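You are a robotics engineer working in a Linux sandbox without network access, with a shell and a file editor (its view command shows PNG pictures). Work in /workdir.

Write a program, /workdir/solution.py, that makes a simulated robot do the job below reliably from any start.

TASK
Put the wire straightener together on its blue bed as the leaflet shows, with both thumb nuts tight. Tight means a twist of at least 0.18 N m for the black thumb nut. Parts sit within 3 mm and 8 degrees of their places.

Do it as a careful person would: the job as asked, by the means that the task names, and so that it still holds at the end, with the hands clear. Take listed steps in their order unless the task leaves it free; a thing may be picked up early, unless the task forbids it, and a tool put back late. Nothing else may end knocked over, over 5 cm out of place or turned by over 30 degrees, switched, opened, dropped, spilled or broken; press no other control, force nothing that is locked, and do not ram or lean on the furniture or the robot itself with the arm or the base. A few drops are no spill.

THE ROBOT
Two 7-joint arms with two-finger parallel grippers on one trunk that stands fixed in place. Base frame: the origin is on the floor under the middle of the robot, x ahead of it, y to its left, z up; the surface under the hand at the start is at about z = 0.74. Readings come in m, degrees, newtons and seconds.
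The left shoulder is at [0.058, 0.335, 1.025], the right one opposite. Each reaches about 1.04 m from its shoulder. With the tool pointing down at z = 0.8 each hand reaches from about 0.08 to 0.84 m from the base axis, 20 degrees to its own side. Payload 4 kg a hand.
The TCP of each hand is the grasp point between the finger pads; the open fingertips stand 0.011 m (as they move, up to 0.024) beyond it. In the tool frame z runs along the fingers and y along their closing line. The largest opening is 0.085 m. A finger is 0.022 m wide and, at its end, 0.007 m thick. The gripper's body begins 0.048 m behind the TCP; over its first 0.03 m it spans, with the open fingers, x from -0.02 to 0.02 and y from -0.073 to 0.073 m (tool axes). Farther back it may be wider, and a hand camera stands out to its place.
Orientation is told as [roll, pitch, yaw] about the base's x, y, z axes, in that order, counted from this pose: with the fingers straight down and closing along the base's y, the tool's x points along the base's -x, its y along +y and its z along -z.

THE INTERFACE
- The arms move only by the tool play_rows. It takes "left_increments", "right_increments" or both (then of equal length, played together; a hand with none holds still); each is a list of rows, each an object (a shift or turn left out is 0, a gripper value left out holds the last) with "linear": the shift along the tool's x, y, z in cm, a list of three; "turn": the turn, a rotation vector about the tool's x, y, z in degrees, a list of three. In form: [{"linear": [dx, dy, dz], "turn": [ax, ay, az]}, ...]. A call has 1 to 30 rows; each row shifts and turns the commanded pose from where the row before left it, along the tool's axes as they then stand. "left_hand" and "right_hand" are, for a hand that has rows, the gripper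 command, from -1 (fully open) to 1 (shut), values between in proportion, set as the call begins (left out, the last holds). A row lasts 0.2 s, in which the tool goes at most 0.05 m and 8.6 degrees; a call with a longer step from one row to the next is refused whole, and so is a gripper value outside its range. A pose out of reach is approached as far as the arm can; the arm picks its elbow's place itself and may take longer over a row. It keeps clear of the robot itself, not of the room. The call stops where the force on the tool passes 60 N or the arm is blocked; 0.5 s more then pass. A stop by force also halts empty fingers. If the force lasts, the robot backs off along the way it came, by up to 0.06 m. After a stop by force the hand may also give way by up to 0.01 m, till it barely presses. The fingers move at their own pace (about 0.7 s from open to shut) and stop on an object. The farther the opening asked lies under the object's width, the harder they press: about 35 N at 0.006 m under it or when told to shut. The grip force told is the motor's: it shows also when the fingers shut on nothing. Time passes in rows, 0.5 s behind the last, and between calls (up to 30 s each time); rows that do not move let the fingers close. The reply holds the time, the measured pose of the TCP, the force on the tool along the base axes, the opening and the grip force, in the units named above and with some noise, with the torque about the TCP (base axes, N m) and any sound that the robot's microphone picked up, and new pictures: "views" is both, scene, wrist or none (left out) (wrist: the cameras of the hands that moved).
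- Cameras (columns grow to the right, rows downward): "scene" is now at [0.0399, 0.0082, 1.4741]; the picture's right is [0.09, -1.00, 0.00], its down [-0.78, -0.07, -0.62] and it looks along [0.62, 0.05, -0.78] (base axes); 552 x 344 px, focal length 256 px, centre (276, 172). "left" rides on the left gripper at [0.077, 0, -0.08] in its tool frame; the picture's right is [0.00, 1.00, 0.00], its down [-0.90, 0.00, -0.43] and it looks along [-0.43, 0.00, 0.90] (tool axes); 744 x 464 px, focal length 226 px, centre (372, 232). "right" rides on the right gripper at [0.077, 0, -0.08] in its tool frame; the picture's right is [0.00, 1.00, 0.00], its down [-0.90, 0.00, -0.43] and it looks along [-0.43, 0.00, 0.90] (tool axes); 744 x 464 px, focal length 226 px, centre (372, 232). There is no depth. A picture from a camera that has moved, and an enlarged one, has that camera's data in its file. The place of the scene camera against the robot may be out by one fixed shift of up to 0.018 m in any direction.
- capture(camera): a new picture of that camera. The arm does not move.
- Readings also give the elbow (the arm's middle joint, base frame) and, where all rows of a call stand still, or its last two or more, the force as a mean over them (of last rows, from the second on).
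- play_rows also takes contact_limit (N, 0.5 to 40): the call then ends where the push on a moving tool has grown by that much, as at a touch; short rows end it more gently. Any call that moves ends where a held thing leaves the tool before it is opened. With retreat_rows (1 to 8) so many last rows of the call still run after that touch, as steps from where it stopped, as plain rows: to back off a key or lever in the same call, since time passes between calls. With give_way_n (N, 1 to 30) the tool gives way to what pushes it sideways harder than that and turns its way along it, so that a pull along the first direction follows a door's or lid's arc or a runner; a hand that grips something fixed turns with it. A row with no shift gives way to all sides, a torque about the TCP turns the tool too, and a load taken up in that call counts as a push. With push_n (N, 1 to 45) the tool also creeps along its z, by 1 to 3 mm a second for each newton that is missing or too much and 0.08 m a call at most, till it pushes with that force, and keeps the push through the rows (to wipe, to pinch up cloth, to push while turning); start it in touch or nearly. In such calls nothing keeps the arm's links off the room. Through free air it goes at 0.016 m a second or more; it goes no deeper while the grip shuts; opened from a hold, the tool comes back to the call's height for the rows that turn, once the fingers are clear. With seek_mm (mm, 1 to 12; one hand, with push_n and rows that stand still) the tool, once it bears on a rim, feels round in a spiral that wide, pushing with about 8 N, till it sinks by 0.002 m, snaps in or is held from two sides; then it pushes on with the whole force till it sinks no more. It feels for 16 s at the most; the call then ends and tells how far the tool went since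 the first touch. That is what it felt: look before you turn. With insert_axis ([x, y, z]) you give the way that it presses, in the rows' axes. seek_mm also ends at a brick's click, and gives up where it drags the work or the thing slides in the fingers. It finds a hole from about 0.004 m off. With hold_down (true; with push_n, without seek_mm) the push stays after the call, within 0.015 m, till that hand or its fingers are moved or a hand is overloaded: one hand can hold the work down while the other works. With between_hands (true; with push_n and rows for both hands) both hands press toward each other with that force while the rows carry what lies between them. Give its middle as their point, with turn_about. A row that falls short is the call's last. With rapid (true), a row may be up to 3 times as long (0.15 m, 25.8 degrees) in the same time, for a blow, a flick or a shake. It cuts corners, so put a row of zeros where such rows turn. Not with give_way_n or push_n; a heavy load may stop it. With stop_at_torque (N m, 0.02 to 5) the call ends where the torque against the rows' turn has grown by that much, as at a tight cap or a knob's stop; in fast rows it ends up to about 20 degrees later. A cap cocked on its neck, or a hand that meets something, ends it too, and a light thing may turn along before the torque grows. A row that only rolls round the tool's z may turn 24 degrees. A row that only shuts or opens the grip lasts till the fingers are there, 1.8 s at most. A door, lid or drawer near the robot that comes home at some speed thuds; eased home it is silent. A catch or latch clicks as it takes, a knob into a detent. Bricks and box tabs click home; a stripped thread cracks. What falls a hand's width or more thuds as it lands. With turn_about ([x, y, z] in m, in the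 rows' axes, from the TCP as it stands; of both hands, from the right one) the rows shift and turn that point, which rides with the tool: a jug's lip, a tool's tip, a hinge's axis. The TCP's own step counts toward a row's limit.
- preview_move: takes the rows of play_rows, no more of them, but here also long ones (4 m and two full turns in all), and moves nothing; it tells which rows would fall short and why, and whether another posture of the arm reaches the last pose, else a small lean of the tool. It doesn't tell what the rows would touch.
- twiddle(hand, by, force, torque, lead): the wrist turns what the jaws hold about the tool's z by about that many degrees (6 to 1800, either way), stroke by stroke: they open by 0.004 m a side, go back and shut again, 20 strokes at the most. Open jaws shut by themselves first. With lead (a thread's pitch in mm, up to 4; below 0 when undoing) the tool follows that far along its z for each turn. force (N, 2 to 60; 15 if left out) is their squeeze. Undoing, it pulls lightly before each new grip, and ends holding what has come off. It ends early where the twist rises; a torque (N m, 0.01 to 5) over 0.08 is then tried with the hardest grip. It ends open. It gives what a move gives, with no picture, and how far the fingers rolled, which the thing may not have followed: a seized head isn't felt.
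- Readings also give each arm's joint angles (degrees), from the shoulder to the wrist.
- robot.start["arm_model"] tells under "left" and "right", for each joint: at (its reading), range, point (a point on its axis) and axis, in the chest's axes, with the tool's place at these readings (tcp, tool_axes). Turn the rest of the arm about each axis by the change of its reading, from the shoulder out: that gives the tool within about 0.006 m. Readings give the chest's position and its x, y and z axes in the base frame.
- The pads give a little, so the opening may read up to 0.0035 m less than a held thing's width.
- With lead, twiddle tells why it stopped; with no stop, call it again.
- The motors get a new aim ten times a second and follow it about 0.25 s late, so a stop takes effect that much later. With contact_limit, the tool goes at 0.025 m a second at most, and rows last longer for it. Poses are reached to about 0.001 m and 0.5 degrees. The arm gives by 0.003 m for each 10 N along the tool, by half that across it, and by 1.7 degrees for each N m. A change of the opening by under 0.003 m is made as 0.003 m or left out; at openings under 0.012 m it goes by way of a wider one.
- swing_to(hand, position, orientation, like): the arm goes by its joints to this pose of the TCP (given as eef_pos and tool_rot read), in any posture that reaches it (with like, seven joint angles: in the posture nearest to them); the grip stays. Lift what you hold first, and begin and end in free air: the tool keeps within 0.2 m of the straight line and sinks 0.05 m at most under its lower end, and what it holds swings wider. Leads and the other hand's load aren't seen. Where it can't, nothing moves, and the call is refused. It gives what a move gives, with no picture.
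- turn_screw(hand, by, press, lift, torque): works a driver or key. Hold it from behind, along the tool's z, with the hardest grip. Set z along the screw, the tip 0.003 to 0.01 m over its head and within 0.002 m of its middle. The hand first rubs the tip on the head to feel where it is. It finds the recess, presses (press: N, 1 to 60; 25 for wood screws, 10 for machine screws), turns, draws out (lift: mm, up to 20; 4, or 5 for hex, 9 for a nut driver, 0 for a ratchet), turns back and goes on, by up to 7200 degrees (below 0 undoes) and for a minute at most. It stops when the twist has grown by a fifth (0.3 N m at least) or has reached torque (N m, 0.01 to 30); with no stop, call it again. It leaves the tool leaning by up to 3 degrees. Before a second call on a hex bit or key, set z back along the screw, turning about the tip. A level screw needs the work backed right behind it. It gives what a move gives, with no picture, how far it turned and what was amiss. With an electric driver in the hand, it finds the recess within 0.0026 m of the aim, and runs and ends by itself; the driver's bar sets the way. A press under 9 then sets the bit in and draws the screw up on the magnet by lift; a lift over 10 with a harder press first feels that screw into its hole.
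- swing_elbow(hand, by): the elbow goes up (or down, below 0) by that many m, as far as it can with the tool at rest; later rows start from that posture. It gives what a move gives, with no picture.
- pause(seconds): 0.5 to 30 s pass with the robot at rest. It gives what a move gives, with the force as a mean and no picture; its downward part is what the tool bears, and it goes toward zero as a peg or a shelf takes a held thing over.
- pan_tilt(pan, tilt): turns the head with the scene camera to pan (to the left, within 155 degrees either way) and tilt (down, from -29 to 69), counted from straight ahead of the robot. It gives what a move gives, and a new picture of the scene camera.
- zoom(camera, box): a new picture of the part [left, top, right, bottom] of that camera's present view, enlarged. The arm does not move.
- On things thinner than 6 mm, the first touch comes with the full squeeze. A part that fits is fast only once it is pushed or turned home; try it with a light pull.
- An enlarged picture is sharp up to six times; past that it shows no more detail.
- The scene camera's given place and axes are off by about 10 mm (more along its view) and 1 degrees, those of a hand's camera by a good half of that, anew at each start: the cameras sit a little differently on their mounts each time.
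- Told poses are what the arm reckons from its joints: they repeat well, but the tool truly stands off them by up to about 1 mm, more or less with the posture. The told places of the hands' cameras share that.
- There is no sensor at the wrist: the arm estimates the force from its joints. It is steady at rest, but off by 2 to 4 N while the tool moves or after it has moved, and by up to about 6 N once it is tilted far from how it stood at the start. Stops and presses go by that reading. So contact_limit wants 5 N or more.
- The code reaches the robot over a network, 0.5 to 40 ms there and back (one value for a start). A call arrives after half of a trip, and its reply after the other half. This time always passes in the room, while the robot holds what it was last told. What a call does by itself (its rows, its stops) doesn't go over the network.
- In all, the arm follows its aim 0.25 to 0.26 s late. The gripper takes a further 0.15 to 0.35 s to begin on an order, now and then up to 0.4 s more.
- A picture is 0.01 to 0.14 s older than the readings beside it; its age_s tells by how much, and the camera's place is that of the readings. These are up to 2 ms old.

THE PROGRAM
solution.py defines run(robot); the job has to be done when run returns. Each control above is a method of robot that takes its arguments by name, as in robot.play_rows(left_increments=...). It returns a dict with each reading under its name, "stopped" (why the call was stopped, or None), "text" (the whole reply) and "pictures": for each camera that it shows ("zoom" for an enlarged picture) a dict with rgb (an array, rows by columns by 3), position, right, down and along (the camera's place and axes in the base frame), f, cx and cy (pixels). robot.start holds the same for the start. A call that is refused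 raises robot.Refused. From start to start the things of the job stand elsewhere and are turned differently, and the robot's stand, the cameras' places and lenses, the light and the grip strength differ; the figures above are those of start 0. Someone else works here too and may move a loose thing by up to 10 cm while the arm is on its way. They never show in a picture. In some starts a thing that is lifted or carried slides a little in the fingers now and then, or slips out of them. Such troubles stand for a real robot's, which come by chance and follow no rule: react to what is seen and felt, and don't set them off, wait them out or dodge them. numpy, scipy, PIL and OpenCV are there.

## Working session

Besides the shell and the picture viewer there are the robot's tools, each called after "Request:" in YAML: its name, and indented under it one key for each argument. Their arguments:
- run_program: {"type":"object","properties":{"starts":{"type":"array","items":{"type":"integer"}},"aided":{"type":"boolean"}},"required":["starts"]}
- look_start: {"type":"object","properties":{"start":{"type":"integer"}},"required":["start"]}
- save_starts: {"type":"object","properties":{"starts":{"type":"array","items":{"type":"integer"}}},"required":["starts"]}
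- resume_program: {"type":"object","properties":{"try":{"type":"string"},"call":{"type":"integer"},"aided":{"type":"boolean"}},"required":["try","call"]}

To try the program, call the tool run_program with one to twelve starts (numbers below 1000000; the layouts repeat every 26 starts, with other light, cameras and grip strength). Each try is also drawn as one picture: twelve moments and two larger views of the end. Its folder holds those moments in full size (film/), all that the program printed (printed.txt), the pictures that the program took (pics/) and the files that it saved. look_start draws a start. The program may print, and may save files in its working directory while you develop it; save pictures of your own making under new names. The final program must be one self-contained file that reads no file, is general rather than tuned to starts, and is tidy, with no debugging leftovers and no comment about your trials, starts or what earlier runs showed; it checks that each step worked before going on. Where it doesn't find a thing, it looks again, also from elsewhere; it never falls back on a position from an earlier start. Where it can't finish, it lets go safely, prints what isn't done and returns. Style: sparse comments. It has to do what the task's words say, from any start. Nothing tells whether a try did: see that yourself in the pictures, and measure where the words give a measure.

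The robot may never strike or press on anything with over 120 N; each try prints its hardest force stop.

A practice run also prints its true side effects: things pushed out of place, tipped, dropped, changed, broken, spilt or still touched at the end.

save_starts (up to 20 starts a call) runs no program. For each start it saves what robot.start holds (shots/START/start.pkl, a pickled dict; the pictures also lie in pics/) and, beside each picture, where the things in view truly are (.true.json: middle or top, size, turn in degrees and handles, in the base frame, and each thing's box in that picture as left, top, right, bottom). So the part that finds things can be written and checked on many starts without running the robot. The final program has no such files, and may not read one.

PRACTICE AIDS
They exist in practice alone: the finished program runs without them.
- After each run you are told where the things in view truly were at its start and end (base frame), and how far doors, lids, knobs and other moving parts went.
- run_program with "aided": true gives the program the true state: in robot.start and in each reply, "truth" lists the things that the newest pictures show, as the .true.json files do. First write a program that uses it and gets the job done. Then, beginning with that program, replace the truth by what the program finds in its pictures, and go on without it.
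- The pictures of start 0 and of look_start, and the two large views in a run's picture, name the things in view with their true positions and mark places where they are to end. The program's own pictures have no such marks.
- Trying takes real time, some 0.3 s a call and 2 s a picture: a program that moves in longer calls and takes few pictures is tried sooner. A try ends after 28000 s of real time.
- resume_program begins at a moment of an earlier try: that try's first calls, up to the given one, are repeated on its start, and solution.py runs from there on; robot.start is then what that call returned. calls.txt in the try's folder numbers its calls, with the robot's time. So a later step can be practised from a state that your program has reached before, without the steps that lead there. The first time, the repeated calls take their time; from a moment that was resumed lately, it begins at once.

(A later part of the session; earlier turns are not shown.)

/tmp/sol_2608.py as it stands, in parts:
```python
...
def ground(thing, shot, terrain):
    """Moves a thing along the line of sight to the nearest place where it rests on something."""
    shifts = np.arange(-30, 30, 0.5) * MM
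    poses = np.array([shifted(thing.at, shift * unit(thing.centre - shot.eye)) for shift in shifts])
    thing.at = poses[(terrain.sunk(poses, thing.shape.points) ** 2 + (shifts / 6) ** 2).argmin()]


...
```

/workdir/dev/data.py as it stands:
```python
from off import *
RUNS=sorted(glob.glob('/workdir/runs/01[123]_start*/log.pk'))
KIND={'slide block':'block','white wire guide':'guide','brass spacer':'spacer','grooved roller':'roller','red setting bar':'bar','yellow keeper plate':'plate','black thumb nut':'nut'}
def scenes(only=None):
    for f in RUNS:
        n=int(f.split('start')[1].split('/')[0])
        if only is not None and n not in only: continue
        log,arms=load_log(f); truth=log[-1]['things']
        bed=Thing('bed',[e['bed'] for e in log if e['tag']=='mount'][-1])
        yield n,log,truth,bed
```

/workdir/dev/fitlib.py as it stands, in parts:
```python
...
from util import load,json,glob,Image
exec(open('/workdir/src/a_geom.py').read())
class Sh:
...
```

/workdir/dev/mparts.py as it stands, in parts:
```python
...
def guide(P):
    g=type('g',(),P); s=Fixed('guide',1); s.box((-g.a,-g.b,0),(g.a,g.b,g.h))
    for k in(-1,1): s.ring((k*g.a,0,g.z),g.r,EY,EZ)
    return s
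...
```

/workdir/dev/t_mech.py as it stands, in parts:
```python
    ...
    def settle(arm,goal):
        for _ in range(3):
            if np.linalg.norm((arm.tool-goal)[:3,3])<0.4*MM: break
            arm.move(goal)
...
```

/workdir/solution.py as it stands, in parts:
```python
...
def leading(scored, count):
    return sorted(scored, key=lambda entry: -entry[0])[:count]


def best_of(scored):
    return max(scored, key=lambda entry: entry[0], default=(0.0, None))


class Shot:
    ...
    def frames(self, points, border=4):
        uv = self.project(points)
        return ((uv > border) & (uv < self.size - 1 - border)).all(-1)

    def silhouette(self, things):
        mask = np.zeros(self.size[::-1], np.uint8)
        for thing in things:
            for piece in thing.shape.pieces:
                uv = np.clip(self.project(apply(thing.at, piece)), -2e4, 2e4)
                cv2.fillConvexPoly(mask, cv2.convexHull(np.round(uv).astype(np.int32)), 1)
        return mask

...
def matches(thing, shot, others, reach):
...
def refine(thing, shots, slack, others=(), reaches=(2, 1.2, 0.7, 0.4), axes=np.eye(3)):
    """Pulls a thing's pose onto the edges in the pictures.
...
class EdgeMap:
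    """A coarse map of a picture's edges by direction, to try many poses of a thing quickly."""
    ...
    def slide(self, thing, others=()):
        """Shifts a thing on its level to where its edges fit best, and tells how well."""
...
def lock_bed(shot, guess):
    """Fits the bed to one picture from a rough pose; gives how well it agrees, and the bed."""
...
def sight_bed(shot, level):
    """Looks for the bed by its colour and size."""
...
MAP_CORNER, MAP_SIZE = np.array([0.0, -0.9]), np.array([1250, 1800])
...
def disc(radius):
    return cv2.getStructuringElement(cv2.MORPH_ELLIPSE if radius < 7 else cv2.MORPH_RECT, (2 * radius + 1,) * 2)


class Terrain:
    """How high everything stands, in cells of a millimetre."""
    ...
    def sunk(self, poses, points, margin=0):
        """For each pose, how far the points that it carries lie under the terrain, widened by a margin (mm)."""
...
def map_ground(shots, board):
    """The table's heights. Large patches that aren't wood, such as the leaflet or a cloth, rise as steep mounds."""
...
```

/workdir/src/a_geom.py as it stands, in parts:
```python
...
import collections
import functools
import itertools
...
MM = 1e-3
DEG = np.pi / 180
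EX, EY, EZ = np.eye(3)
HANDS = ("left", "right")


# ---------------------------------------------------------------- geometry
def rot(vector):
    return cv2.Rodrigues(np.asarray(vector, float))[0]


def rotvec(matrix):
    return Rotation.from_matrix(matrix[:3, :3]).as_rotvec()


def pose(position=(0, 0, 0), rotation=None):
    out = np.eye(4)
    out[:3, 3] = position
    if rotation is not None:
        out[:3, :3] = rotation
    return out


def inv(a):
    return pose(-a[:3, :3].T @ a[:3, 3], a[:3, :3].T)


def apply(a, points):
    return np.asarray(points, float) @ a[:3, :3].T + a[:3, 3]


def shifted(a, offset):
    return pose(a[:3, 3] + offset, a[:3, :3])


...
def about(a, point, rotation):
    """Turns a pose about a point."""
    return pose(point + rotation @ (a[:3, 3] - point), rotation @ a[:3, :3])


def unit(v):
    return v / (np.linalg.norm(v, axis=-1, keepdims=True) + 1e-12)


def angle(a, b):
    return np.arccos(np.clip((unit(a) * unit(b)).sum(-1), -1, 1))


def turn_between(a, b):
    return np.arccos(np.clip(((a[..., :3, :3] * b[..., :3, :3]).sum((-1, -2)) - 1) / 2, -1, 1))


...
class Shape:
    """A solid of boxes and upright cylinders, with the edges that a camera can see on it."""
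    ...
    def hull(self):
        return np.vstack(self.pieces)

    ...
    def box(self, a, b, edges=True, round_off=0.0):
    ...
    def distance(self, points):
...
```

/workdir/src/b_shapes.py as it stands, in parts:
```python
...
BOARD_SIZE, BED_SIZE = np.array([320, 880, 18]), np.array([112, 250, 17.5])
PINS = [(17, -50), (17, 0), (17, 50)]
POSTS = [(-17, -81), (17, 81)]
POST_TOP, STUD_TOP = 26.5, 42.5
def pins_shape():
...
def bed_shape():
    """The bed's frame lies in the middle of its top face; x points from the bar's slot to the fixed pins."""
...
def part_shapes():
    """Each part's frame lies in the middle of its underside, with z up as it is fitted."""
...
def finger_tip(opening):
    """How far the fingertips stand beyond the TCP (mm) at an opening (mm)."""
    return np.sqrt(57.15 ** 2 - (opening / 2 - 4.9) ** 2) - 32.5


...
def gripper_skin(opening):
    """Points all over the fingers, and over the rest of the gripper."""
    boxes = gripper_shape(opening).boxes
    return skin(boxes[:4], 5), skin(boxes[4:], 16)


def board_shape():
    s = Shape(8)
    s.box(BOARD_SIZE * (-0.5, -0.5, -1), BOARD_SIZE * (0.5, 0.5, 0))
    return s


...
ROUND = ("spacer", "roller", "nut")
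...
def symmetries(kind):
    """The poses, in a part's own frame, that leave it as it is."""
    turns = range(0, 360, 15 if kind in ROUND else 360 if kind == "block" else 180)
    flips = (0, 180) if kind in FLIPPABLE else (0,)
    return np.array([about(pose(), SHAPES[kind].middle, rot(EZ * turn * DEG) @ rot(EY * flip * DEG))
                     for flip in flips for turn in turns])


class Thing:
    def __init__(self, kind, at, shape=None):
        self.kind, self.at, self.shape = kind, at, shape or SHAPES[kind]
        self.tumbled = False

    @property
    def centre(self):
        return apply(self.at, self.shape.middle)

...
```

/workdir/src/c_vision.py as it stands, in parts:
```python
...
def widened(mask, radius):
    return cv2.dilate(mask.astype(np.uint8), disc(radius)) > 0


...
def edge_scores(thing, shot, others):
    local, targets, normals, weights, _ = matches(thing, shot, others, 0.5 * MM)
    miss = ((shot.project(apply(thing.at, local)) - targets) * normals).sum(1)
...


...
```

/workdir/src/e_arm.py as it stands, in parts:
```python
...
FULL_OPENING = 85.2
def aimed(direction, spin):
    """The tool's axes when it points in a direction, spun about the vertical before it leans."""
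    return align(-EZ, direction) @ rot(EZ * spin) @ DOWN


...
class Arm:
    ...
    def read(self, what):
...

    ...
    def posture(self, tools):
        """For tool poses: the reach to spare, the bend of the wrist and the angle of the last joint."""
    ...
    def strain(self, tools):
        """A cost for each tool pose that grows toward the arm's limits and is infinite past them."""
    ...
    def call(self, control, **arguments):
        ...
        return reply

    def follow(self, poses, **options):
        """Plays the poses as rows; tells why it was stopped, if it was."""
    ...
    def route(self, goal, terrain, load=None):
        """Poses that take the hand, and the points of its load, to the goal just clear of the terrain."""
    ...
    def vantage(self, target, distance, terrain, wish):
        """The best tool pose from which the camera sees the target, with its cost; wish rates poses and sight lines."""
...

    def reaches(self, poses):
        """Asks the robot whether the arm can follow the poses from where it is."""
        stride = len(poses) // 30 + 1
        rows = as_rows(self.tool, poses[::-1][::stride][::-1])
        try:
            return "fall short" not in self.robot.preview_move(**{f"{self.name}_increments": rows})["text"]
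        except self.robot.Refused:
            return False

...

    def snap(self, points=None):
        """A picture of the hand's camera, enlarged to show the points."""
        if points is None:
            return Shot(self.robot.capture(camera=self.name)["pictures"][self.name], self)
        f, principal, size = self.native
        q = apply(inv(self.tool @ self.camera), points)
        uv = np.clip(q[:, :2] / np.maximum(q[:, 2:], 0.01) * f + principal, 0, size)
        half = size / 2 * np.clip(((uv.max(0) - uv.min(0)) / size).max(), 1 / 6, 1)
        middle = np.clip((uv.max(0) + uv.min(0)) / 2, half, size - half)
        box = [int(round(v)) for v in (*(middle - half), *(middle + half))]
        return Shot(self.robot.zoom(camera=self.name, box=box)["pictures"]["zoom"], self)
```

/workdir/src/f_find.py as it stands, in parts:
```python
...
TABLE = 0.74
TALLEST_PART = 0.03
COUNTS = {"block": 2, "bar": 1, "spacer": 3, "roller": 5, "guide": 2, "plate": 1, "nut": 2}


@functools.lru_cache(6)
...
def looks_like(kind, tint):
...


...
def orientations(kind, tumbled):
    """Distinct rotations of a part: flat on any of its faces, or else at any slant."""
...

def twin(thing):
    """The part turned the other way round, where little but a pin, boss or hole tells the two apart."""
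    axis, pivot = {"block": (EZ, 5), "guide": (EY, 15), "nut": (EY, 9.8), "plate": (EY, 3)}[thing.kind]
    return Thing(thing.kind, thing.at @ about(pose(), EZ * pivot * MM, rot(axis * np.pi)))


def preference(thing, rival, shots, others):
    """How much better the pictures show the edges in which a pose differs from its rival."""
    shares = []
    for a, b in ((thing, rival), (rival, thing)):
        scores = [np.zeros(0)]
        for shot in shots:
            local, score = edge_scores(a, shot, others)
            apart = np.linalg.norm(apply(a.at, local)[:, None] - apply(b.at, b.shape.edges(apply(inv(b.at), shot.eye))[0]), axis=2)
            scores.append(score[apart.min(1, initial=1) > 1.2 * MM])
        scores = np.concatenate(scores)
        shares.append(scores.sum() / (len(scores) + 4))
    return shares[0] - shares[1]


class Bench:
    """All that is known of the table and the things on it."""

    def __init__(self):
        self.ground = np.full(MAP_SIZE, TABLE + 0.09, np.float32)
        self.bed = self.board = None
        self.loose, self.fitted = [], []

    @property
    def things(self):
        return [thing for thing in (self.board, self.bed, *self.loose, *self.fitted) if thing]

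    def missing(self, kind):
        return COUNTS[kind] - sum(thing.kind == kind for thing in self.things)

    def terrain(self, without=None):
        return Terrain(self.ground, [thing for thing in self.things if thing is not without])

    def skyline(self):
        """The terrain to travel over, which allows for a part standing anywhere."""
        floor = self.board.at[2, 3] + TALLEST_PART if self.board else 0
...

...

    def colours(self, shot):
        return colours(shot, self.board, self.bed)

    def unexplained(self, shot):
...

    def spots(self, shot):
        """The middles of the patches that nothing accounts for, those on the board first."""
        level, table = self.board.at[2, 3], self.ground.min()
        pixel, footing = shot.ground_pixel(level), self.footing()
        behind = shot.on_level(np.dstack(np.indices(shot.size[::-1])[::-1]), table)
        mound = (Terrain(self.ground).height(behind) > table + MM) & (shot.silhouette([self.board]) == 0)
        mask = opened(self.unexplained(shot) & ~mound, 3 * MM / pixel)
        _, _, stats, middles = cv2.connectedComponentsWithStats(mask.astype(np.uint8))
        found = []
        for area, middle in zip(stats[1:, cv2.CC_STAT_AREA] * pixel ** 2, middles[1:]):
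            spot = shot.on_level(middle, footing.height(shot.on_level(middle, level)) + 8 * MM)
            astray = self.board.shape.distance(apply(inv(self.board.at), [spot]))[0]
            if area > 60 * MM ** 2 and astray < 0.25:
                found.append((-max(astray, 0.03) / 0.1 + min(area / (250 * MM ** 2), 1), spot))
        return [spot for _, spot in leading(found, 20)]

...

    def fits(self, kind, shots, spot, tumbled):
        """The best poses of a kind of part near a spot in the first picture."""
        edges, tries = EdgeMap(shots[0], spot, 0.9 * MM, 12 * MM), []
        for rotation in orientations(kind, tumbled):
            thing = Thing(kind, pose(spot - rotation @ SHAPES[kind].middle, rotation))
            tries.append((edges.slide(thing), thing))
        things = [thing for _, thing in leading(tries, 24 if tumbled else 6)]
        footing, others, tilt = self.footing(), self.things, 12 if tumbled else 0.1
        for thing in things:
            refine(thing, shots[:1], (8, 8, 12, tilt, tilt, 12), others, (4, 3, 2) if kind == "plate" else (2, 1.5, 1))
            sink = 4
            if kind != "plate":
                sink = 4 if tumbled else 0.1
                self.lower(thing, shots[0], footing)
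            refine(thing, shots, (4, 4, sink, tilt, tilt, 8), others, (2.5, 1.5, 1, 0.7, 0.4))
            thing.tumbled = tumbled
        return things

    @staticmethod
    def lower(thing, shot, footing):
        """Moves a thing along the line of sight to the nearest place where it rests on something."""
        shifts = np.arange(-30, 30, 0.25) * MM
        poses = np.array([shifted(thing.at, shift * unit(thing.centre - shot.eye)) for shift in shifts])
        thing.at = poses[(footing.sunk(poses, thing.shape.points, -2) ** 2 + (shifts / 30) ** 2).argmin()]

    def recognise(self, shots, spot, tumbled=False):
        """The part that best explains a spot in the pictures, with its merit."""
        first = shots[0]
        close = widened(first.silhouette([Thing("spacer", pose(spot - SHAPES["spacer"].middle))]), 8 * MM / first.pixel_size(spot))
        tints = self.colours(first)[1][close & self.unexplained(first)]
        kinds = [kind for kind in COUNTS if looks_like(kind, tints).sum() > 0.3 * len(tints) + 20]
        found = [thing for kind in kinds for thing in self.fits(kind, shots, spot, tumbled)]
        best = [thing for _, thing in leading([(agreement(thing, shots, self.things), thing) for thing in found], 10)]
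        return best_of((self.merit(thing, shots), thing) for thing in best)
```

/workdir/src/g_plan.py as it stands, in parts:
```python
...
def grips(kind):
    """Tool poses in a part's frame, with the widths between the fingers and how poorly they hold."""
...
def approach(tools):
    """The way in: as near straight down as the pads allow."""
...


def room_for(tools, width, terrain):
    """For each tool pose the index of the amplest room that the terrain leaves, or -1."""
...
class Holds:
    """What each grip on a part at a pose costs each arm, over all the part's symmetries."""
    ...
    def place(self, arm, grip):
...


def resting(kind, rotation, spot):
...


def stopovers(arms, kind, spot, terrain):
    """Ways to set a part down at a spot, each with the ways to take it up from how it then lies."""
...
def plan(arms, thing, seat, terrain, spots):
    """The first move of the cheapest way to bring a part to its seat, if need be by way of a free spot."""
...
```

```bash
cd /workdir && python3 - <<'E'
p='/workdir/src/f_find.py'; s=open(p).read()
# twin / preference
i=s.index('def twin(thing):'); j=s.index('class Bench:')
s=s[:i]+'''def twin(thing):
    """The part the other way round, where little but its pin, hole or boss tells the two apart."""
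    axis, pivot = TWINS[thing.kind]
    other = copy.copy(thing)
    other.at = thing.at @ about(pose(), EZ * pivot * MM, rot(axis * np.pi))
    return other


def telling_score(thing, rival, shots, others):
    """How well the pictures show those edges of a thing that its rival lacks."""
    scores = [np.zeros(0)]
    for shot in shots:
        local, score = edge_scores(thing, shot, others)
        theirs = apply(rival.at, rival.shape.edges(apply(inv(rival.at), shot.eye))[0])
        scores.append(score[np.linalg.norm(apply(thing.at, local)[:, None] - theirs, axis=2).min(1) > 1.2 * MM])
    scores = np.concatenate(scores)
    return scores.sum() / (len(scores) + 4)


def weigh_twin(thing, shots, others):
    """Adds to the evidence for which way round a part is, and turns it round if that says so."""
    if thing.kind in TWINS:
        rival = twin(thing)
        thing.certainty += telling_score(thing, rival, shots, others) - telling_score(rival, thing, shots, others)
        if thing.certainty + 0.05 * thing.at[2, 2] < 0:
            thing.at, thing.certainty = rival.at, -thing.certainty


def levelled(thing):
    """Spins a round part's frame so that its y axis is level."""
    if thing.kind in ROUND and abs(thing.at[2, 2]) < 0.999:
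        thing.at = thing.at @ pose(rotation=rot(EZ * np.arctan2(thing.at[2, 1], thing.at[2, 0])))
    return thing


def rests_along(thing, shot, footing):
    """The places on the line of sight where a thing would rest on something."""
    shifts = np.arange(-30, 30, 0.25) * MM
    poses = np.array([shifted(thing.at, shift * unit(thing.centre - shot.eye)) for shift in shifts])
    depths = footing.sunk(poses, thing.shape.points, -2)
    level = np.flatnonzero((depths[:-1] <= 0) & (depths[1:] > 0) & (np.diff(depths) < MM))
    return poses[level if len(level) else [np.abs(depths).argmin()]]


'''+s[j:]
i=s.index('    def fits(self, kind'); 
s=s[:i]+'''    def fits(self, kind, shots, spot, tumbled):
        """The best poses of a kind of part near a spot in the first picture."""
        long = kind == "plate"
        edges, tries = EdgeMap(shots[0], spot, 0.9 * MM, (30 if long else 12) * MM), []
        for rotation in orientations(kind, tumbled):
            thing = Thing(kind, pose(spot - rotation @ SHAPES[kind].middle, rotation))
            tries.append((edges.slide(thing), thing))
        footing, others, tilt = self.footing(), self.things, 12 if tumbled else 0.1
        for _, rough in leading(tries, 24 if tumbled and not long else 6):
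            refine(rough, shots[:1], (8, 8, 12, tilt, tilt, 12), others, (5, 4, 3, 2) if long else (2, 1.5, 1))
            for at in [rough.at] if long else rests_along(rough, shots[0], footing):
                thing = Thing(kind, at, tumbled=tumbled)
                slack = (4, 4, 4 if tumbled or long else 0.1, tilt, tilt, 8)
                yield refine(thing, shots, slack, others, (2.5, 1.5, 1, 0.7, 0.4)), thing

    def recognise(self, shots, spot, tumbled=False):
        """The part that best explains a spot in the pictures, with its merit."""
        first = shots[0]
        close = first.silhouette([Thing("roller", pose(spot - SHAPES["roller"].middle))]) > 0
        tints = self.colours(first)[1][close & self.unexplained(first)]
        kinds = [kind for kind in COUNTS if looks_like(kind, tints).sum() > 0.25 * len(tints) + 20]
        found = [fit for kind in kinds for fit in self.fits(kind, shots, spot, tumbled)]
        merit, thing = best_of((self.merit(thing, shots), thing) for _, thing in leading(found, 10))
        if thing:
            weigh_twin(thing, shots, self.things)
        return merit, thing and levelled(thing)

    def refit(self, thing, shot):
        """Corrects a loose part's pose from a close picture; tells whether the part is there."""
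        self.loose.remove(thing)
        EdgeMap(shot, thing.centre, 0.7 * MM, 6 * MM).slide(thing, self.things)
        slack = (2, 2, 1.5, 4, 4, 4) if thing.tumbled else (3, 3, 2 if thing.kind == "plate" else 0.1, 0.1, 0.1, 6)
        refine(thing, [shot], slack, self.things)
        weigh_twin(thing, [shot], self.things)
        merit = self.merit(thing, [shot])
        log("refit", thing.kind, round(merit, 2), round(thing.certainty, 2))
        if merit > 0.3:
            self.loose.append(levelled(thing))
        return merit > 0.3

    def forget_absent(self, shot):
        foreign, hidden = self.colours(shot)[0], widened(shot.silhouette([shot.gripper]), 5)
        for thing in list(self.loose):
            body = shot.silhouette([thing]) > 0
            in_view = shot.frames(thing.hull).all() and angle(thing.centre - shot.eye, -EZ) < 45 * DEG
            if in_view and not hidden[body].any() and foreign[body].mean() < 0.2:
                self.loose.remove(thing)

    def accounts_for(self, spot):
        return any(thing.shape.distance(apply(inv(thing.at), [spot]))[0] < 5 * MM for thing in self.loose + self.fitted)

    def free_spots(self, kind):
        """Level places with room round them, in front of the bed where both hands reach."""
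        heights, spots = self.terrain().layers[0][::4, ::4], []
        step = cv2.morphologyEx(heights, cv2.MORPH_GRADIENT, disc(1)) > MM
        space = cv2.distanceTransform((~step).astype(np.uint8), cv2.DIST_L2, 5) * 4 * MM - SHAPES[kind].radius
        grid = np.dstack([*(MAP_CORNER[:, None, None] + np.indices(heights.shape) * 4 * MM), heights])
        score = np.minimum(space, 0.05) / 0.02 - (np.linalg.norm(grid[..., :2] - (0.46, 0), axis=2) / 0.12) ** 2
        score[(space < 0.015) | (heights > self.board.at[2, 3] + MM) | (grid[..., 0] < 0.34)] = -np.inf
        for _ in range(3):
            spots.append(grid.reshape(-1, 3)[score.argmax()])
            score[np.linalg.norm(grid - spots[-1], axis=2) < 0.12] = -np.inf
        return spots
'''
s=s.replace('"plate": 1, "nut": 2}\n','"plate": 1, "nut": 2}\nTWINS = {"block": (EZ, 5), "guide": (EY, 15), "nut": (EY, 9.8)}\n')
s=s.replace('''"""The middles of the patches that nothing accounts for, those on the board first."""''','''"""The middles and radii of the patches that nothing accounts for, the likeliest parts first."""''')
s=s.replace('''        for area, middle in zip(stats[1:, cv2.CC_STAT_AREA] * pixel ** 2, middles[1:]):
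''','''        for (_, _, width, height, area), middle in zip(stats[1:], middles[1:]):
''')
s=s.replace('''            if area > 60 * MM ** 2 and astray < 0.25:
                found.append((-max(astray, 0.03) / 0.1 + min(area / (250 * MM ** 2), 1), spot))
        return [spot for _, spot in leading(found, 20)]''','''            area, radius = area * (pixel / MM) ** 2, max(width, height) * pixel / 2
            if area > 60 and radius < 0.13 and astray < 0.25:
                found.append((min(area / 250, 1) - max(astray, 0.03) / 0.1, spot, radius))
        return [entry[1:] for entry in leading(found, 20)]''')
open(p,'w').write(s)
p='/workdir/src/b_shapes.py'; s=open(p).read()
s=s.replace('''    def __init__(self, kind, at, shape=None):
        self.kind, self.at, self.shape = kind, at, shape or SHAPES[kind]
        self.tumbled = False
''','''    def __init__(self, kind, at, shape=None, tumbled=False):
        self.kind, self.at, self.shape = kind, at, shape or SHAPES[kind]
        self.tumbled, self.certainty = tumbled, 0.0
''')
open(p,'w').write(s)
p='/workdir/src/a_geom.py'; s=open(p).read()
s=s.replace("import functools","import copy\nimport functools")
s=s.replace('HANDS = ("left", "right")\n','HANDS = ("left", "right")\ndef log(*a): print(*[np.round(x, 3).tolist() if isinstance(x, (np.ndarray, np.floating, float)) else x for x in a], flush=True)\n')
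open(p,'w').write(s)
E
cat > src/h_scout.py <<'E'


# ---------------------------------------------------------------- looking round

class Trouble(Exception):
    pass


def around(point, radius):
    return point + radius * np.array(list(itertools.product((-1, 1), (-1, 1), (-0.3, 0.3))))


def overhead(tools, rays):
    """Prefers sight lines straight down, with the camera on the robot's side of the hand."""
    return (angle(rays, -EZ) / (25 * DEG)) ** 2 + 3 * tools[:, 0, 0]


def afresh(shots, target):
    """Rates sight lines by how much they add to the pictures at hand."""
    def wish(tools, rays):
        alike = sum(np.exp(-(angle(rays, target - shot.eye) / (35 * DEG)) ** 2) for shot in shots)
        return 5 * alike + (angle(rays, -EZ) / (50 * DEG)) ** 4
    return wish


class Scout(Bench):
    """Moves the hand cameras about to learn where things are."""

    def __init__(self, robot):
        super().__init__()
        readings = dict(robot.start)
        self.arms = [Arm(robot, name, readings) for name in HANDS]
        self.parked = set()

    def park(self, arm):
        if arm not in self.parked:
            self.parked.add(arm)
            goal = pose(arm.shoulder + (0.33, 0.17 * arm.side, -0.03), aimed(-EZ, 80 * DEG * arm.side))
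            arm.follow(arm.route(goal, self.skyline()))

    def go(self, arm, goal, load=None):
        for other in self.arms:
            if other is not arm:
                self.park(other)
        self.parked.discard(arm)
        stopped = arm.follow(arm.route(goal, self.skyline(), load))
        if stopped or np.linalg.norm((arm.tool - goal)[:3, 3]) > 0.004: log("  go", arm.name, stopped, (arm.tool - goal)[:3, 3] / MM, arm.read("joint angles"))
        return stopped

    def face(self, target, distance, wish, arms=None):
        """Brings a camera to where it sees the target; gives its arm."""
        terrain = self.skyline()
        options = [(*arm.vantage(target, distance, terrain, wish), arm) for arm in arms or self.arms]
        cost, tool, arm = min(options, key=lambda option: option[0] + (option[2] in self.parked))
        if cost == np.inf:
            return None
        self.go(arm, tool)
        return arm

    def find_bed(self, arm):
        """Finds the bed, and gives the picture that shows it."""
        level = TABLE + (BOARD_SIZE[2] + BED_SIZE[2]) * MM
        for x, y in itertools.product((0.64, 0.52, 0.72), (0, 0.15, -0.15)):
            if self.face(np.array([x, y, level]), 0.35, overhead, [arm]):
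                shot = arm.snap()
                score, bed = sight_bed(shot, level)
                if score > 0.4:
                    self.move_bed(bed.at)
                    return shot
        raise Trouble("the bed is not to be seen")

    def move_bed(self, at):
        self.bed = self.bed or Thing("bed", at)
        for thing in self.fitted:
            thing.at = at @ inv(self.bed.at) @ thing.at
        self.bed.at = at

    def calibrate(self, arm):
        """Looks at the bed from several sides, to learn how the camera sits on the hand."""
        shots, sightings = [], []

        def wish(tools, rays):
            turned = sum(np.exp(-(turn_between(tools, shot.tool) / (60 * DEG)) ** 2) for shot in shots)
            return 3 * turned + 0.5 * afresh(shots, self.bed.centre)(tools, rays)

        while len(sightings) < 6 and len(shots) < 14 and self.face(self.bed.centre, 0.25, wish, [arm]):
            shots.append(arm.snap(apply(self.bed.at, self.bed.shape.hull * (1.3, 1.15, 1))))
            score, bed = lock_bed(shots[-1], self.bed.at)
            if score > 0.45:
                sightings.append((shots[-1], matches(bed, shots[-1], (), 0.4 * MM)))
        if len(sightings) < 4:
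            raise Trouble(f"the {arm.name} camera does not show the bed well enough")
        self.move_bed(calibrate(arm, sightings, self.bed.at))
        log("cal", arm.name, len(shots), self.bed.at[:3, 3] / MM)

    def map_table(self, shots):
        heading = rot(EZ * np.arctan2(self.bed.at[1, 0], self.bed.at[0, 0]))
        self.board = Thing("board", pose(self.bed.at[:3, 3] - EZ * BED_SIZE[2] * MM, heading))
        refine(self.board, shots, (30, 30, 0.01, 0.001, 0.001, 2), reaches=(25, 15, 8, 4, 2, 1))
        self.ground = map_ground(shots, self.board)

    def overlook(self, target):
        arm = self.face(target, 0.38, overhead)
        if arm and arm.opening < 80:
            arm.grip(FULL_OPENING)
        return arm and arm.snap()

    def scan(self, wide):
        """Takes stock of the parts that lie flat in a wide picture; gives the spots that it has looked at."""
        self.forget_absent(wide)
        tried, shots = [], []
        while True:
            fresh = [(spot, radius) for spot, radius in self.spots(wide) if angle(spot - wide.eye, -EZ) < 36 * DEG
                     and all(np.linalg.norm(spot - old) > 8 * MM for old, _ in tried)]
            if not fresh or len(tried) > 24:
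                return tried
            spot, radius = fresh[0]
            tried.append(fresh[0])
            framing = [shot for shot in shots if shot.frames(around(spot, radius + 0.012)).all()]
            shots = framing or [wide.arm.snap(around(spot, radius + 0.025))]
            merit, thing = self.recognise(shots[:1], spot)
            log("  spot", spot / MM // 1, thing and thing.kind, round(merit, 2), thing and round(thing.certainty, 2))
            if merit > 0.45:
                self.loose.append(thing)

    def study(self, spot, radius):
        """Looks at a doubtful spot closely and from several sides, for a part that lies at a slant."""
        shots, arms = [], None
        while len(shots) < 3 and (arm := self.face(spot, 0.2, afresh(shots, spot), arms)):
            arms = [arm]
            shots.append(arm.snap(around(spot, radius + 0.035)))
            if len(shots) == 1:
                near = [other for other, _ in self.spots(shots[0]) if np.linalg.norm(other - spot) < radius + 0.015]
                if not near:
                    return
                spot = min(near, key=lambda other: np.linalg.norm(other - spot))
                continue
            (flat_merit, flat), slanted = (self.recognise(shots, spot, tumbled) for tumbled in (False, True))
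            merit, thing = best_of([(1.1 * flat_merit, flat), slanted])
            log("  study", spot / MM // 1, flat and flat.kind, flat_merit, slanted[1] and slanted[1].kind, slanted[0], thing and angle(thing.at[:3, 2], EZ) / DEG)
            if merit > (0.4 if len(shots) < 3 else 0.28):
                return self.loose.append(thing)
            if merit < 0.15:
                return

    def lacking(self):
        return any(self.missing(kind) > 0 for kind in COUNTS)

    def stations(self, across, along):
        return [apply(self.board.at, (x, y, 0)) for x in across for y in along]

    def search(self, near=None, doubts=()):
        """Looks for missing parts, first near a place, then all over the board, then on the table round it."""
        rounds = [self.stations((0,), (0.3, 0, -0.3)), self.stations((-0.25, 0.1), (-0.5, -0.17, 0.17, 0.5))]
        if near is not None:
            rounds = [[np.r_[near[:2], self.board.at[2, 3]]]] + [sorted(r, key=lambda p: np.linalg.norm(p - near)) for r in rounds]
        studied, doubts = [], list(doubts)
        for stations in rounds if near is not None else [[], rounds[1]]:
            for station in stations:
                wide = self.overlook(station)
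                doubts += self.scan(wide) if wide else []
                if not self.lacking():
                    return
            for spot, radius in sorted(doubts, key=lambda doubt: self.astray(doubt[0]) // 0.05 - min(doubt[1], 0.02)):
                if not self.lacking():
                    return
                if not self.accounts_for(spot) and all(np.linalg.norm(spot - old) > 0.015 for old in studied):
                    studied.append(spot)
                    self.study(spot, radius)
            if not self.lacking():
                return

    def survey(self):
        self.map_table([self.find_bed(self.arms[1])])
        for arm in self.arms[::-1]:
            self.calibrate(arm)
        wides, doubts = [], []
        for station in self.stations((0,), (0, 0.3, -0.3)):
            if wide := self.overlook(station):
                wides.append(wide)
                self.map_table(wides)
                doubts += self.scan(wide)
        self.search(doubts=doubts)
        for plate in (thing for thing in self.loose if thing.kind == "plate"):
            supports = [Thing("support", plate.at @ pose((0, y, 0))) for y in (-0.055, 0.055)]
            self.ground = Terrain(self.ground, supports).layers[0]
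E
python3 - <<'E'
p='/workdir/src/f_find.py'; s=open(p).read()
s=s.replace('''            astray = self.board.shape.distance(apply(inv(self.board.at), [spot]))[0]
''','''            astray = self.astray(spot)
''')
s=s.replace('''    def colours(self, shot):''','''    def astray(self, spot):
        return self.board.shape.distance(apply(inv(self.board.at), [spot]))[0]

    def colours(self, shot):''')
open(p,'w').write(s)
p='/workdir/src/b_shapes.py'; s=open(p).read()
i=s.index('def board_shape'); j=s.index('ROUND =')
s=s[:i]+'''def slab(size):
    """A box whose frame lies in the middle of its top face."""
    s = Shape(8)
    s.box(np.multiply(size, (-0.5, -0.5, -1)), np.multiply(size, (0.5, 0.5, 0)))
    return s


SHAPES = dict(part_shapes(), bed=bed_shape(), pins=pins_shape(), board=slab(BOARD_SIZE), support=slab((80, 13, 12)))
'''+s[j:]
open(p,'w').write(s)
p='/workdir/src/e_arm.py'; s=open(p).read()
i=s.index('    def reaches(self, poses):'); j=s.index('    def snap(')
s=s[:i]+'''    def settle(self, goal, tolerance=0.4 * MM):
        for _ in range(4):
            if np.linalg.norm((self.tool - goal)[:3, 3]) < tolerance and turn_between(self.tool, goal) < 0.7 * DEG:
                break
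            self.move(goal, 0.01)

    def grip(self, opening):
        command = float(np.clip(1 - 2 * opening / FULL_OPENING, -1, 1))
        self.call("play_rows", **{f"{self.name}_increments": [{}], f"{self.name}_hand": command})

'''+s[j:]
open(p,'w').write(s)
E
rm src/h_job.py
cat > src/i_job.py <<'E'


# ---------------------------------------------------------------- the job

# Each seat on the bed, in the leaflet's order, and how far above it the part first meets its pin or walls (mm).
Step = collections.namedtuple("Step", "kind place entry")
STEPS = [
    *(Step("block", (-22.7, y, 0), 5) for y in (-25, 25)),
    Step("bar", (-45.4, 0, 0), 10),
    *(Step("spacer", (x, y, 0), 26) for x, y in PINS),
    *(Step("roller", (x, y, 10), 16) for x, y in PINS),
    *(Step("roller", (-16.5, y, 10), 16) for y in (-25, 25)),
    *(Step("guide", (0, y, 0), 9) for y in (-110, 110)),
    Step("plate", (0, 0, POST_TOP), 16),
    *(Step("nut", (x, y, 37.5), 5) for x, y in POSTS),
]
PLATE_TOP, THREAD_PITCH, TIGHTENING = POST_TOP + 6, 1.0, 0.3


class Job(Scout):
    def __init__(self, robot):
        super().__init__(robot)
        self.todo = list(STEPS)
        self.slack_nuts = list(POSTS)

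    def seat(self, step):
        return self.bed.at @ pose(np.array(step.place) * MM)

    def choose(self, step):
        """The loose part for a seat: one that has fallen on the bed, or else the one on the seat's side."""
        for attempt in range(3):
            parts = sorted((thing for thing in self.loose if thing.kind == step.kind), key=lambda thing: thing.centre[1])
            if parts:
                strays = [thing for thing in parts if self.bed.shape.distance(apply(inv(self.bed.at), thing.hull)).min() < MM]
                rank = sum(other.kind == step.kind and self.seat(other)[1, 3] < self.seat(step)[1, 3] for other in self.todo)
                return (strays + [parts[min(rank, len(parts) - 1)]])[0]
            if attempt == 1:
                self.loose = []
            if attempt < 2:
                self.search(self.bed.centre)
        raise Trouble(f"no {step.kind} is to be found")

    def read_hole(self, guide):
        """Looks at a guide's drilled face, to tell which end is its top."""
        def wish(tools, rays):
            return afresh(shots, guide.centre)(tools, rays) - 6 * np.abs(rays @ guide.at[:3, 1])

        shots = []
        while abs(guide.certainty) < 0.2 and len(shots) < 2 and (arm := self.face(guide.centre, 0.18, wish)):
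            shots.append(arm.snap(around(guide.centre, 0.04)))
            if not self.refit(guide, shots[-1]):
                return self.search(guide.centre)
        guide.certainty = max(guide.certainty, 0.2)

    def take(self, thing, hold):
        """Picks a part up; gives its pose in the tool frame, or None where things were not as thought."""
        arm, way, grip = hold.arm, approach(hold.tool), inv(thing.at) @ hold.tool
        self.go(arm, shifted(hold.tool, -0.05 * way))
        arm.grip(hold.width + 26)
        if not self.refit(thing, arm.snap(around(thing.centre, thing.shape.radius + 0.015))):
            return self.search(thing.centre)
        if thing.kind == "guide" and thing.certainty < 0.2:
            return self.read_hole(thing)
        tools = thing.at @ symmetries(thing.kind) @ grip
        tool = tools[turn_between(tools, hold.tool).argmin()]
        room = room_for(tool[None], hold.width, self.terrain(thing))[0]
        log("  shift", (tool - hold.tool)[:3, 3] / MM, turn_between(tool, hold.tool) / DEG, "room", room)
        if room < 0 or turn_between(tool, hold.tool) > 8 * DEG or arm.strain(tool[None])[0] == np.inf:
            return None

        arm.grip(hold.width + 2 * ROOMS[room][0])
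        fingers = apply(tool, gripper_skin(hold.width)[0])
        above = shifted(tool, -way * np.clip(thing.hull[:, 2].max() - fingers[:, 2].min() + 3 * MM, 5 * MM, 0.04))
        if not arm.move(above, 0.01, contact_limit=10):
            arm.settle(above, 0.3 * ROOMS[room][0] * MM)
            if not arm.move(tool, 0.004, contact_limit=10):
                arm.settle(tool, 0.6 * MM)
        miss = (inv(arm.tool) @ tool)[:3, 3]
        if np.linalg.norm(miss) < 2.5 * MM:
            arm.grip(0)
            log("  shut", miss / MM, arm.opening, hold.width, arm.read("contact_force"))
            if -3.5 < arm.opening - hold.width < 2.5:
                self.loose.remove(thing)
                return shifted(inv(grip), miss * (1, 0, 1))
            arm.grip(hold.width + 2 * ROOMS[room][0])
        log("  MISSED", miss / MM, arm.readings["stopped"])
        arm.move(shifted(tool, -0.05 * way))
        self.loose.remove(thing)
        return self.search(thing.centre)

    def carry(self, hold, thing, held, at):
        """Brings a held part to a pose; tells whether it's still in the fingers."""
        load = apply(held, np.vstack([thing.shape.hull, thing.shape.points]))
        self.go(hold.arm, at @ inv(held), load)
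        return self.holding(hold)

    @staticmethod
    def holding(hold):
        return hold.arm.opening > max(hold.width - 4, 3) and hold.arm.opening < hold.width + 4

    def in_hand(self, thing, shot, held):
        """Measures how a part sits between the fingers; gives None if it can't be made out."""
        axes, expected = shot.tool[:3, :3], shot.tool @ held
        thing.at = expected
        score = refine(thing, [shot], (1.5, 0.5, 1.2, 2, 3, 2), self.things, axes=axes)
        if score < 0.45 or np.linalg.norm(thing.centre - apply(expected, thing.shape.middle)) > 2 * MM:
            pinch, tries = apply(shot.tool, EZ * (finger_tip(shot.arm.opening) - 4) * MM), [(score + 0.03, thing.at)]
            for sink, swing in itertools.product((0, 2, 4, 7, 10), (0, -8, 8, -18, 18, -30, 30)):
                thing.at = shifted(about(expected, pinch, rot(axes[:, 1] * swing * DEG)), -EZ * sink * MM)
                tries.append((refine(thing, [shot], (1.5, 0.5, 3, 2, 8, 2), self.things, axes=axes), thing.at))
            log("  SLID?", score, best_of(tries)[0])
            score, thing.at = best_of(tries)
        log("  in hand", round(score, 2), (thing.centre - apply(expected, thing.shape.middle)) @ axes / MM, rotvec(thing.at @ inv(expected)) @ axes / DEG)
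        return inv(shot.tool) @ thing.at if score > 0.25 else None

    def track_bed(self, shot, others=()):
        """Corrects the bed's pose from a close picture; tells whether the bed is there."""
        bed, others = Thing("bed", self.bed.at), [*self.fitted, *others]
        EdgeMap(shot, bed.centre, 0.8 * MM, 4 * MM).slide(bed, others)
        score = refine(bed, [shot], (2, 2, 1.2, 0.15, 0.15, 0.6), others)
        log("  bed", round(score, 2), (bed.at - self.bed.at)[:3, 3] / MM, rotvec(bed.at) / DEG)
        if score > 0.25:
            self.move_bed(bed.at)
        return score > 0.25

    def let_go(self, hold):
        arm = hold.arm
        arm.grip(hold.width + 2 * hold.gap)
        arm.move(shifted(arm.tool, -0.045 * approach(arm.tool)), 0.012)

    def set_down(self, hold, thing, held, at):
        """Puts a held part down on the board or the table, and looks how it came to lie."""
        arm = hold.arm
        if self.carry(hold, thing, held, shifted(at, 0.012 * EZ)):
            measured = self.in_hand(thing, arm.snap(around(at[:3, 3], thing.shape.radius + 0.02)), held)
            held = held if measured is None else measured
            arm.move(shifted(at @ inv(held), -0.5 * MM * EZ), 0.002, contact_limit=6)
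            log("  down", (arm.tool @ held - at)[:3, 3] / MM, arm.readings["stopped"] and arm.readings["stopped"][:30])
            thing.at, thing.tumbled = at, False
            self.let_go(hold)
            self.loose.append(thing)
            if abs(at[2, :3]).max() > 0.99 and self.refit(thing, arm.snap(around(thing.centre, thing.shape.radius + 0.02))):
                return
            self.loose = [other for other in self.loose if other is not thing]
        self.search(arm.tool[:3, 3])

    def insert(self, step, move, thing, held):
        """Lets a held part down onto its seat; tells whether it was let go there."""
        hold, arm, twist = move.put, move.put.arm, inv(self.seat(step)) @ move.at
        original = thing.at

        def raised(height):
            return shifted(self.seat(step) @ twist, EZ * height * MM)

        for attempt in range(5):
            if not self.carry(hold, thing, held, raised(step.entry + 7)):
                break
            shot = arm.snap(around(self.seat(step)[:3, 3] + EZ * step.entry * MM, thing.shape.radius + 0.03))
            measured = self.in_hand(thing, shot, held)
            if not self.track_bed(shot, [thing]):
                self.find_bed(arm)
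                continue
            if measured is None:
                continue
            held = measured
            goal = raised(0) @ inv(held)
            room = room_for(shifted(goal, EZ * MM)[None], hold.width, self.terrain())[0]
            if room < 0 or arm.strain(goal[None])[0] == np.inf:
                log("  NO ROOM", room)
                break
            hold = hold._replace(gap=ROOMS[room][0])
            arm.settle(shifted(goal, EZ * (step.entry + 2.5) * MM))
            arm.move(shifted(goal, -EZ * (3 if step.kind == "nut" else 0.7) * MM), 0.003, contact_limit=8)
            short = (arm.tool - goal)[2, 3] / MM
            log("  short", (arm.tool - goal)[:3, 3] / MM, arm.read("contact_force"), "room", room, arm.readings["stopped"] and arm.readings["stopped"][:30])
            if not self.holding(hold):
                break
            if short < max(2.5, step.entry - 8):
                if step.kind == "block":
                    arm.move(shifted(arm.tool, self.bed.at[:3, 0] * 0.8 * MM))
                self.let_go(hold)
                return True
            log("  BLOCKED")
        if self.holding(hold):
            self.set_down(hold, thing, held, resting(thing.kind, original[:3, :3], self.free_spots(thing.kind)[0]))
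        else:
            log("  LOST")
            self.search(arm.tool[:3, 3])
        return False

    def seated(self, step, arm):
        """Looks whether a part sits on its seat, from up to three sides, and if so takes note of it."""
        shots = []
        while arm and len(shots) < 3:
            thing = Thing(step.kind, self.seat(step))
            shots.append(arm.snap(around(thing.centre, thing.shape.radius + 0.03)))
            self.track_bed(shots[-1], [thing])
            thing.at = self.seat(step)
            score = refine(thing, shots[-1:], (1, 1, 1.5 if step.kind == "nut" else 0.3, 1, 1, 2), self.things, (1.2, 0.7, 0.4))
            off = (inv(self.seat(step)) @ thing.at)[:3, 3] / MM
            log("  seated", round(score, 2), off, rotvec(inv(self.seat(step)) @ thing.at) / DEG)
            if score > 0.35 and np.linalg.norm(off[:2]) < 1.6:
                self.fitted.append(thing)
                return True
            arm = self.face(thing.centre, 0.18, afresh(shots, thing.centre))
        return False

    def fit(self, step):
        for _ in range(14):
            thing = self.choose(step)
            move = plan(self.arms, thing, self.seat(step), self.terrain(thing), self.free_spots(step.kind))
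            log(step.kind, step.place, "t", self.arms[0].readings["time"], "at", thing.centre / MM // 1, move.pick.arm.name, "cost", move.cost, move.final, "lean", angle(move.pick.tool[:3, 2], -EZ) // DEG, angle(move.put.tool[:3, 2], -EZ) // DEG)
            if move.cost == np.inf:
                self.loose.remove(thing)
                self.study(thing.centre, thing.shape.radius)
                continue
            held = self.take(thing, move.pick)
            if held is None:
                continue
            if not move.final:
                self.set_down(move.put, thing, held, move.at)
            elif self.insert(step, move, thing, held):
                if self.seated(step, move.put.arm):
                    return self.todo.remove(step)
                self.search(self.seat(step)[:3, 3])
        raise Trouble(f"a {step.kind} could not be fitted")

    def tighten(self, post):
        """Screws a nut down its stud till the twist rises."""
        def nut():
            return next(thing for thing in self.fitted[::-1] if np.linalg.norm(thing.centre[:2] - stud()[:2]) < 0.005)

        def stud():
            return apply(self.bed.at, np.array([*post, PLATE_TOP]) * MM)

        def tools():
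            height = nut().at[2, 3] + (5 + finger_tip(26)) * MM
            return np.array([pose((*stud()[:2], height), aimed(-EZ, spin * DEG)) for spin in range(0, 360, 10)])

        costs = np.array([arm.strain(tools()) + (arm.posture(tools())[2] / (90 * DEG)) ** 2 for arm in self.arms])
        side, spin = np.unravel_index(costs.argmin(), costs.shape)
        arm = self.arms[side]
        log("tighten", arm.name, costs.min())
        self.go(arm, shifted(tools()[spin], 0.025 * EZ))
        arm.grip(40)
        self.track_bed(arm.snap(around(stud(), 0.07)))
        arm.move(tools()[spin], 0.004, contact_limit=10)
        arm.settle(tools()[spin])
        for _ in range(5):
            reply = arm.call("twiddle", hand=arm.name, by=1800, lead=THREAD_PITCH, torque=TIGHTENING)
            log("  twiddle", reply["stopped"], reply["fingers rolled"], reply["strokes"], (arm.tool - tools()[spin])[:3, 3] / MM, arm.read("contact_force"), arm.roll / DEG, reply.get("sound"))
            if reply["stopped"]:
                break
        arm.move(shifted(arm.tool, 0.04 * EZ))
        self.slack_nuts.remove(post)

    def assemble(self):
        self.survey()
        log("survey", self.arms[0].readings["time"], {kind: self.missing(kind) for kind in COUNTS if self.missing(kind)})
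        for step in STEPS:
            self.fit(step)
            if step.kind == "nut":
                self.tighten(step.place[:2])


def run(robot):
    job = Job(robot)
    try:
        job.assemble()
    except Trouble as trouble:
        print("Not done:", trouble)
    for arm in job.arms:
        job.park(arm)
E
cat > build.sh <<'E'
#!/bin/bash
cd /workdir; cat src/[a-y]_*.py "$@" > solution.py; python3 -c "import ast;ast.parse(open('solution.py').read())"
E
./build.sh; cat > dev/e8.py <<'E'
from data import *
import time
only=tuple(map(int,sys.argv[1:])) or None
P=pickle.load(open('/tmp/poses.pk','rb'))
for n,lg,truth,bed in scenes(only):
    J=Job(types.SimpleNamespace(start=pickle.load(open(f'/workdir/shots/{n}/start.pkl','rb'))))
    J.bed=bed; J.map_table([e['shot'] for e in lg if e['tag']=='wide'])
    for k,t in enumerate(truth):
        if t['name'] not in KIND: continue
        kind=KIND[t['name']]
        if kind=='plate':
            th=Thing(kind,pose(np.array(t['centre'])-EZ*.003)); J.ground=Terrain(J.ground,[Thing("support", th.at @ pose((0, y, 0))) for y in (-0.055, 0.055)]).layers[0]
        elif (n,k) in P:
            th=Thing(kind,P[n,k]); th.at=shifted(th.at,np.array(t['centre'])-th.centre+EZ*(J.board.at[2,3]-.758)); levelled(th)
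            if kind=='guide' and t['tilt']==0 and th.at[2,2]<0: th=twin(th)
        else: continue
        J.loose.append(th)
    print('start',n,bed.at[:2,3].round(3))
    for step in STEPS:
        parts=[t for t in J.loose if t.kind==step.kind]
        if parts:
            th=J.choose(step); s=''; t0=time.time(); tilt=angle(th.at[:3,2],EZ)//DEG; c=th.centre[:2].round(2)
            for _ in range(5):
                m=plan(J.arms,th,J.seat(step),J.terrain(th),J.free_spots(step.kind))
                s+=f" | {m.pick.arm.name[0]} c{m.cost:.1f} {angle(m.pick.tool[:3,2],-EZ)/DEG:.0f}>{angle(m.put.tool[:3,2],-EZ)/DEG:.0f} g{m.pick.gap},{m.put.gap}"
                if m.final or m.cost==np.inf: break
                th.at=m.at
            if m.cost>1.5 or '|' in s[3:] or len(sys.argv)==2: print('  ',step.kind,c,tilt,s,round(time.time()-t0,1))
            J.loose.remove(th)
        J.fitted.append(Thing(step.kind,J.seat(step))); J.todo.remove(step)
E
cd dev; time python3 e8.py 0
```

```text
start 0 [0.606 0.01 ]
   block [ 0.49 -0.13] 0.0  | r c1.4 10>10 g6,6 7.3
   block [0.54 0.26] 0.0  | l c1.4 10>10 g6,6 0.5
   bar [0.72 0.03] 0.0  | r c0.2 10>10 g6,6 3.4
   spacer [0.68 0.22] 0.0  | l c0.7 0>0 g6,6 1.3
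   spacer [0.57 0.38] 0.0  | l c0.7 0>0 g6,6 0.7
   spacer [0.56 0.43] 0.0  | l c0.9 0>0 g6,6 0.9
   roller [0.71 0.13] 0.0  | l c0.2 0>0 g6,6 3.0
   roller [0.58 0.34] 0.0  | l c0.2 0>0 g6,6 2.2
   roller [0.66 0.43] 0.0  | l c0.2 0>0 g6,6 1.9
   roller [0.7  0.33] 0.0  | l c0.2 0>0 g6,6 1.1
   roller [0.72 0.38] 0.0  | l c1.2 0>0 g6,3.5 1.3
   guide [ 0.53 -0.15] 0.0  | r c0.0 0>0 g6,6 6.5
   guide [ 0.52 -0.06] 0.0  | l c0.0 0>0 g6,6 1.2
   plate [ 0.7  -0.28] 0.0  | r c0.3 0>0 g6,6 1.9
   nut [ 0.56 -0.4 ] 0.0  | r c0.2 0>0 g6,6 3.4
   nut [ 0.81 -0.33] 179.0  | l cinf 90>90 g2.3,2.3 13.9
real	0m52.874s
user	0m48.119s
sys	0m4.823s
```

```bash
cd /workdir/dev && cat > e9.py <<'E'
from data import *
import time
n=0
for n,lg,truth,bed in scenes((0,)):
    J=Job(types.SimpleNamespace(start=pickle.load(open(f'/workdir/shots/{n}/start.pkl','rb'))))
    J.bed=bed; J.map_table([e['shot'] for e in lg if e['tag']=='wide'])
T=J.terrain(); print(J.free_spots('nut'))
at=resting('nut',rot(EY*np.pi),np.array([.809,-.334,J.ground.min()]))
H=Holds(J.arms,'nut',at,T,62); tb=grips('nut')[0]
pitch=np.round(np.arctan2(-tb[:,0,2],-tb[:,2,2])/DEG)
def show(H): return [sorted(set(pitch[np.isfinite(c)].astype(int).tolist())) for c in H.costs]
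print(show(H))
for d,u in stopovers(J.arms,'nut',J.free_spots('nut')[0],T): print(d.places[0][:3,2].round(1),show(d))
E
python3 e9.py
```

```text
[array([0.376     , 0.        , 0.73997897]), array([0.496     , 0.        , 0.75797921]), array([ 0.376     , -0.12      ,  0.73997897])]
[[], [-170, -160, -150, -141, -129, 129, 141, 150, 160, 170]]
[0. 0. 1.] [[-51, -39, -30, -20, -10, 0, 10, 20, 30, 39, 51], [-51, -39, -30, -20, -10, 0, 10, 20, 30, 39, 51]]
[-1.  0.  0.] [[-129, -120, -110, -100, -90, -80, -70, 70, 80, 90, 100, 110, 120, 129, 141], [-129, -120, -110, -100, -90, -80, -70, 70, 80, 90, 100, 110, 120, 129, 141]]
[-0.9 -0.5  0. ] [[-129, -120, -110, -100, -90, -80, -70, 39, 51, 60, 70, 80, 90, 100, 110, 120, 129, 141], [-129, -120, -110, -100, -90, -80, 80, 90, 100, 110, 120]]
[-0.5 -0.9  0. ] [[-129, -120, -110, -100, -90, 39, 51, 60, 70, 80, 90, 100, 110, 120, 129, 141], [-129, -120, -110, -100, -90, -80, 80, 90]]
[-0. -1.  0.] [[-90, 39, 51, 60, 70, 80, 90, 100, 110], [-141, -129, -120, -110, -100, -90, -80, -70]]
[ 0.5 -0.9  0. ] [[-100, -90, 51, 60, 70, 80, 90, 100], [-141, -129, -120, -110, -100, -90, -80, -70, -60, -51, -39, 51, 60, 70, 80, 90]]
[ 0.9 -0.5  0. ] [[-100, -90, -80, -70, -60, 51, 60, 70, 80, 90, 100], [-141, -129, -120, -110, -100, -90, -80, -70, -60, -51, -39, 51, 60, 70, 80, 90, 100, 110]]
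[ 1. -0.  0.] [[-110, -100, -90, -80, -70, -60, -51, -39, 51, 60, 70, 80, 90, 100, 110], [-110, -100, -90, -80, -70, -60, -51, -39, 51, 60, 70, 80, 90, 100, 110]]
[0.9 0.5 0. ] [[-141, -129, -120, -110, -100, -90, -80, -70, -60, -51, -39, 51, 60, 70, 80, 90, 100, 110], [-100, -90, -80, -70, -60, 51, 60, 70, 80, 90, 100]]
[0.5 0.9 0. ] [[-141, -129, -120, -110, -100, -90, -80, -70, -60, -51, -39, 51, 60, 70, 80, 90], [-100, -90, 51, 60, 70, 80, 90, 100]]
[0. 1. 0.] [[-141, -129, -120, -110, -100, -90, -80, -70], [-90, 39, 51, 60, 70, 80, 90, 100, 110]]
[-0.5  0.9  0. ] [[-129, -120, -110, -100, -90, -80, 80, 90], [-129, -120, -110, -100, -90, 39, 51, 60, 70, 80, 90, 100, 110, 120, 129, 141]]
[-0.9  0.5  0. ] [[-129, -120, -110, -100, -90, -80, 80, 90, 100, 110, 120], [-129, -120, -110, -100, -90, -80, -70, 39, 51, 60, 70, 80, 90, 100, 110, 120, 129, 141]]
```

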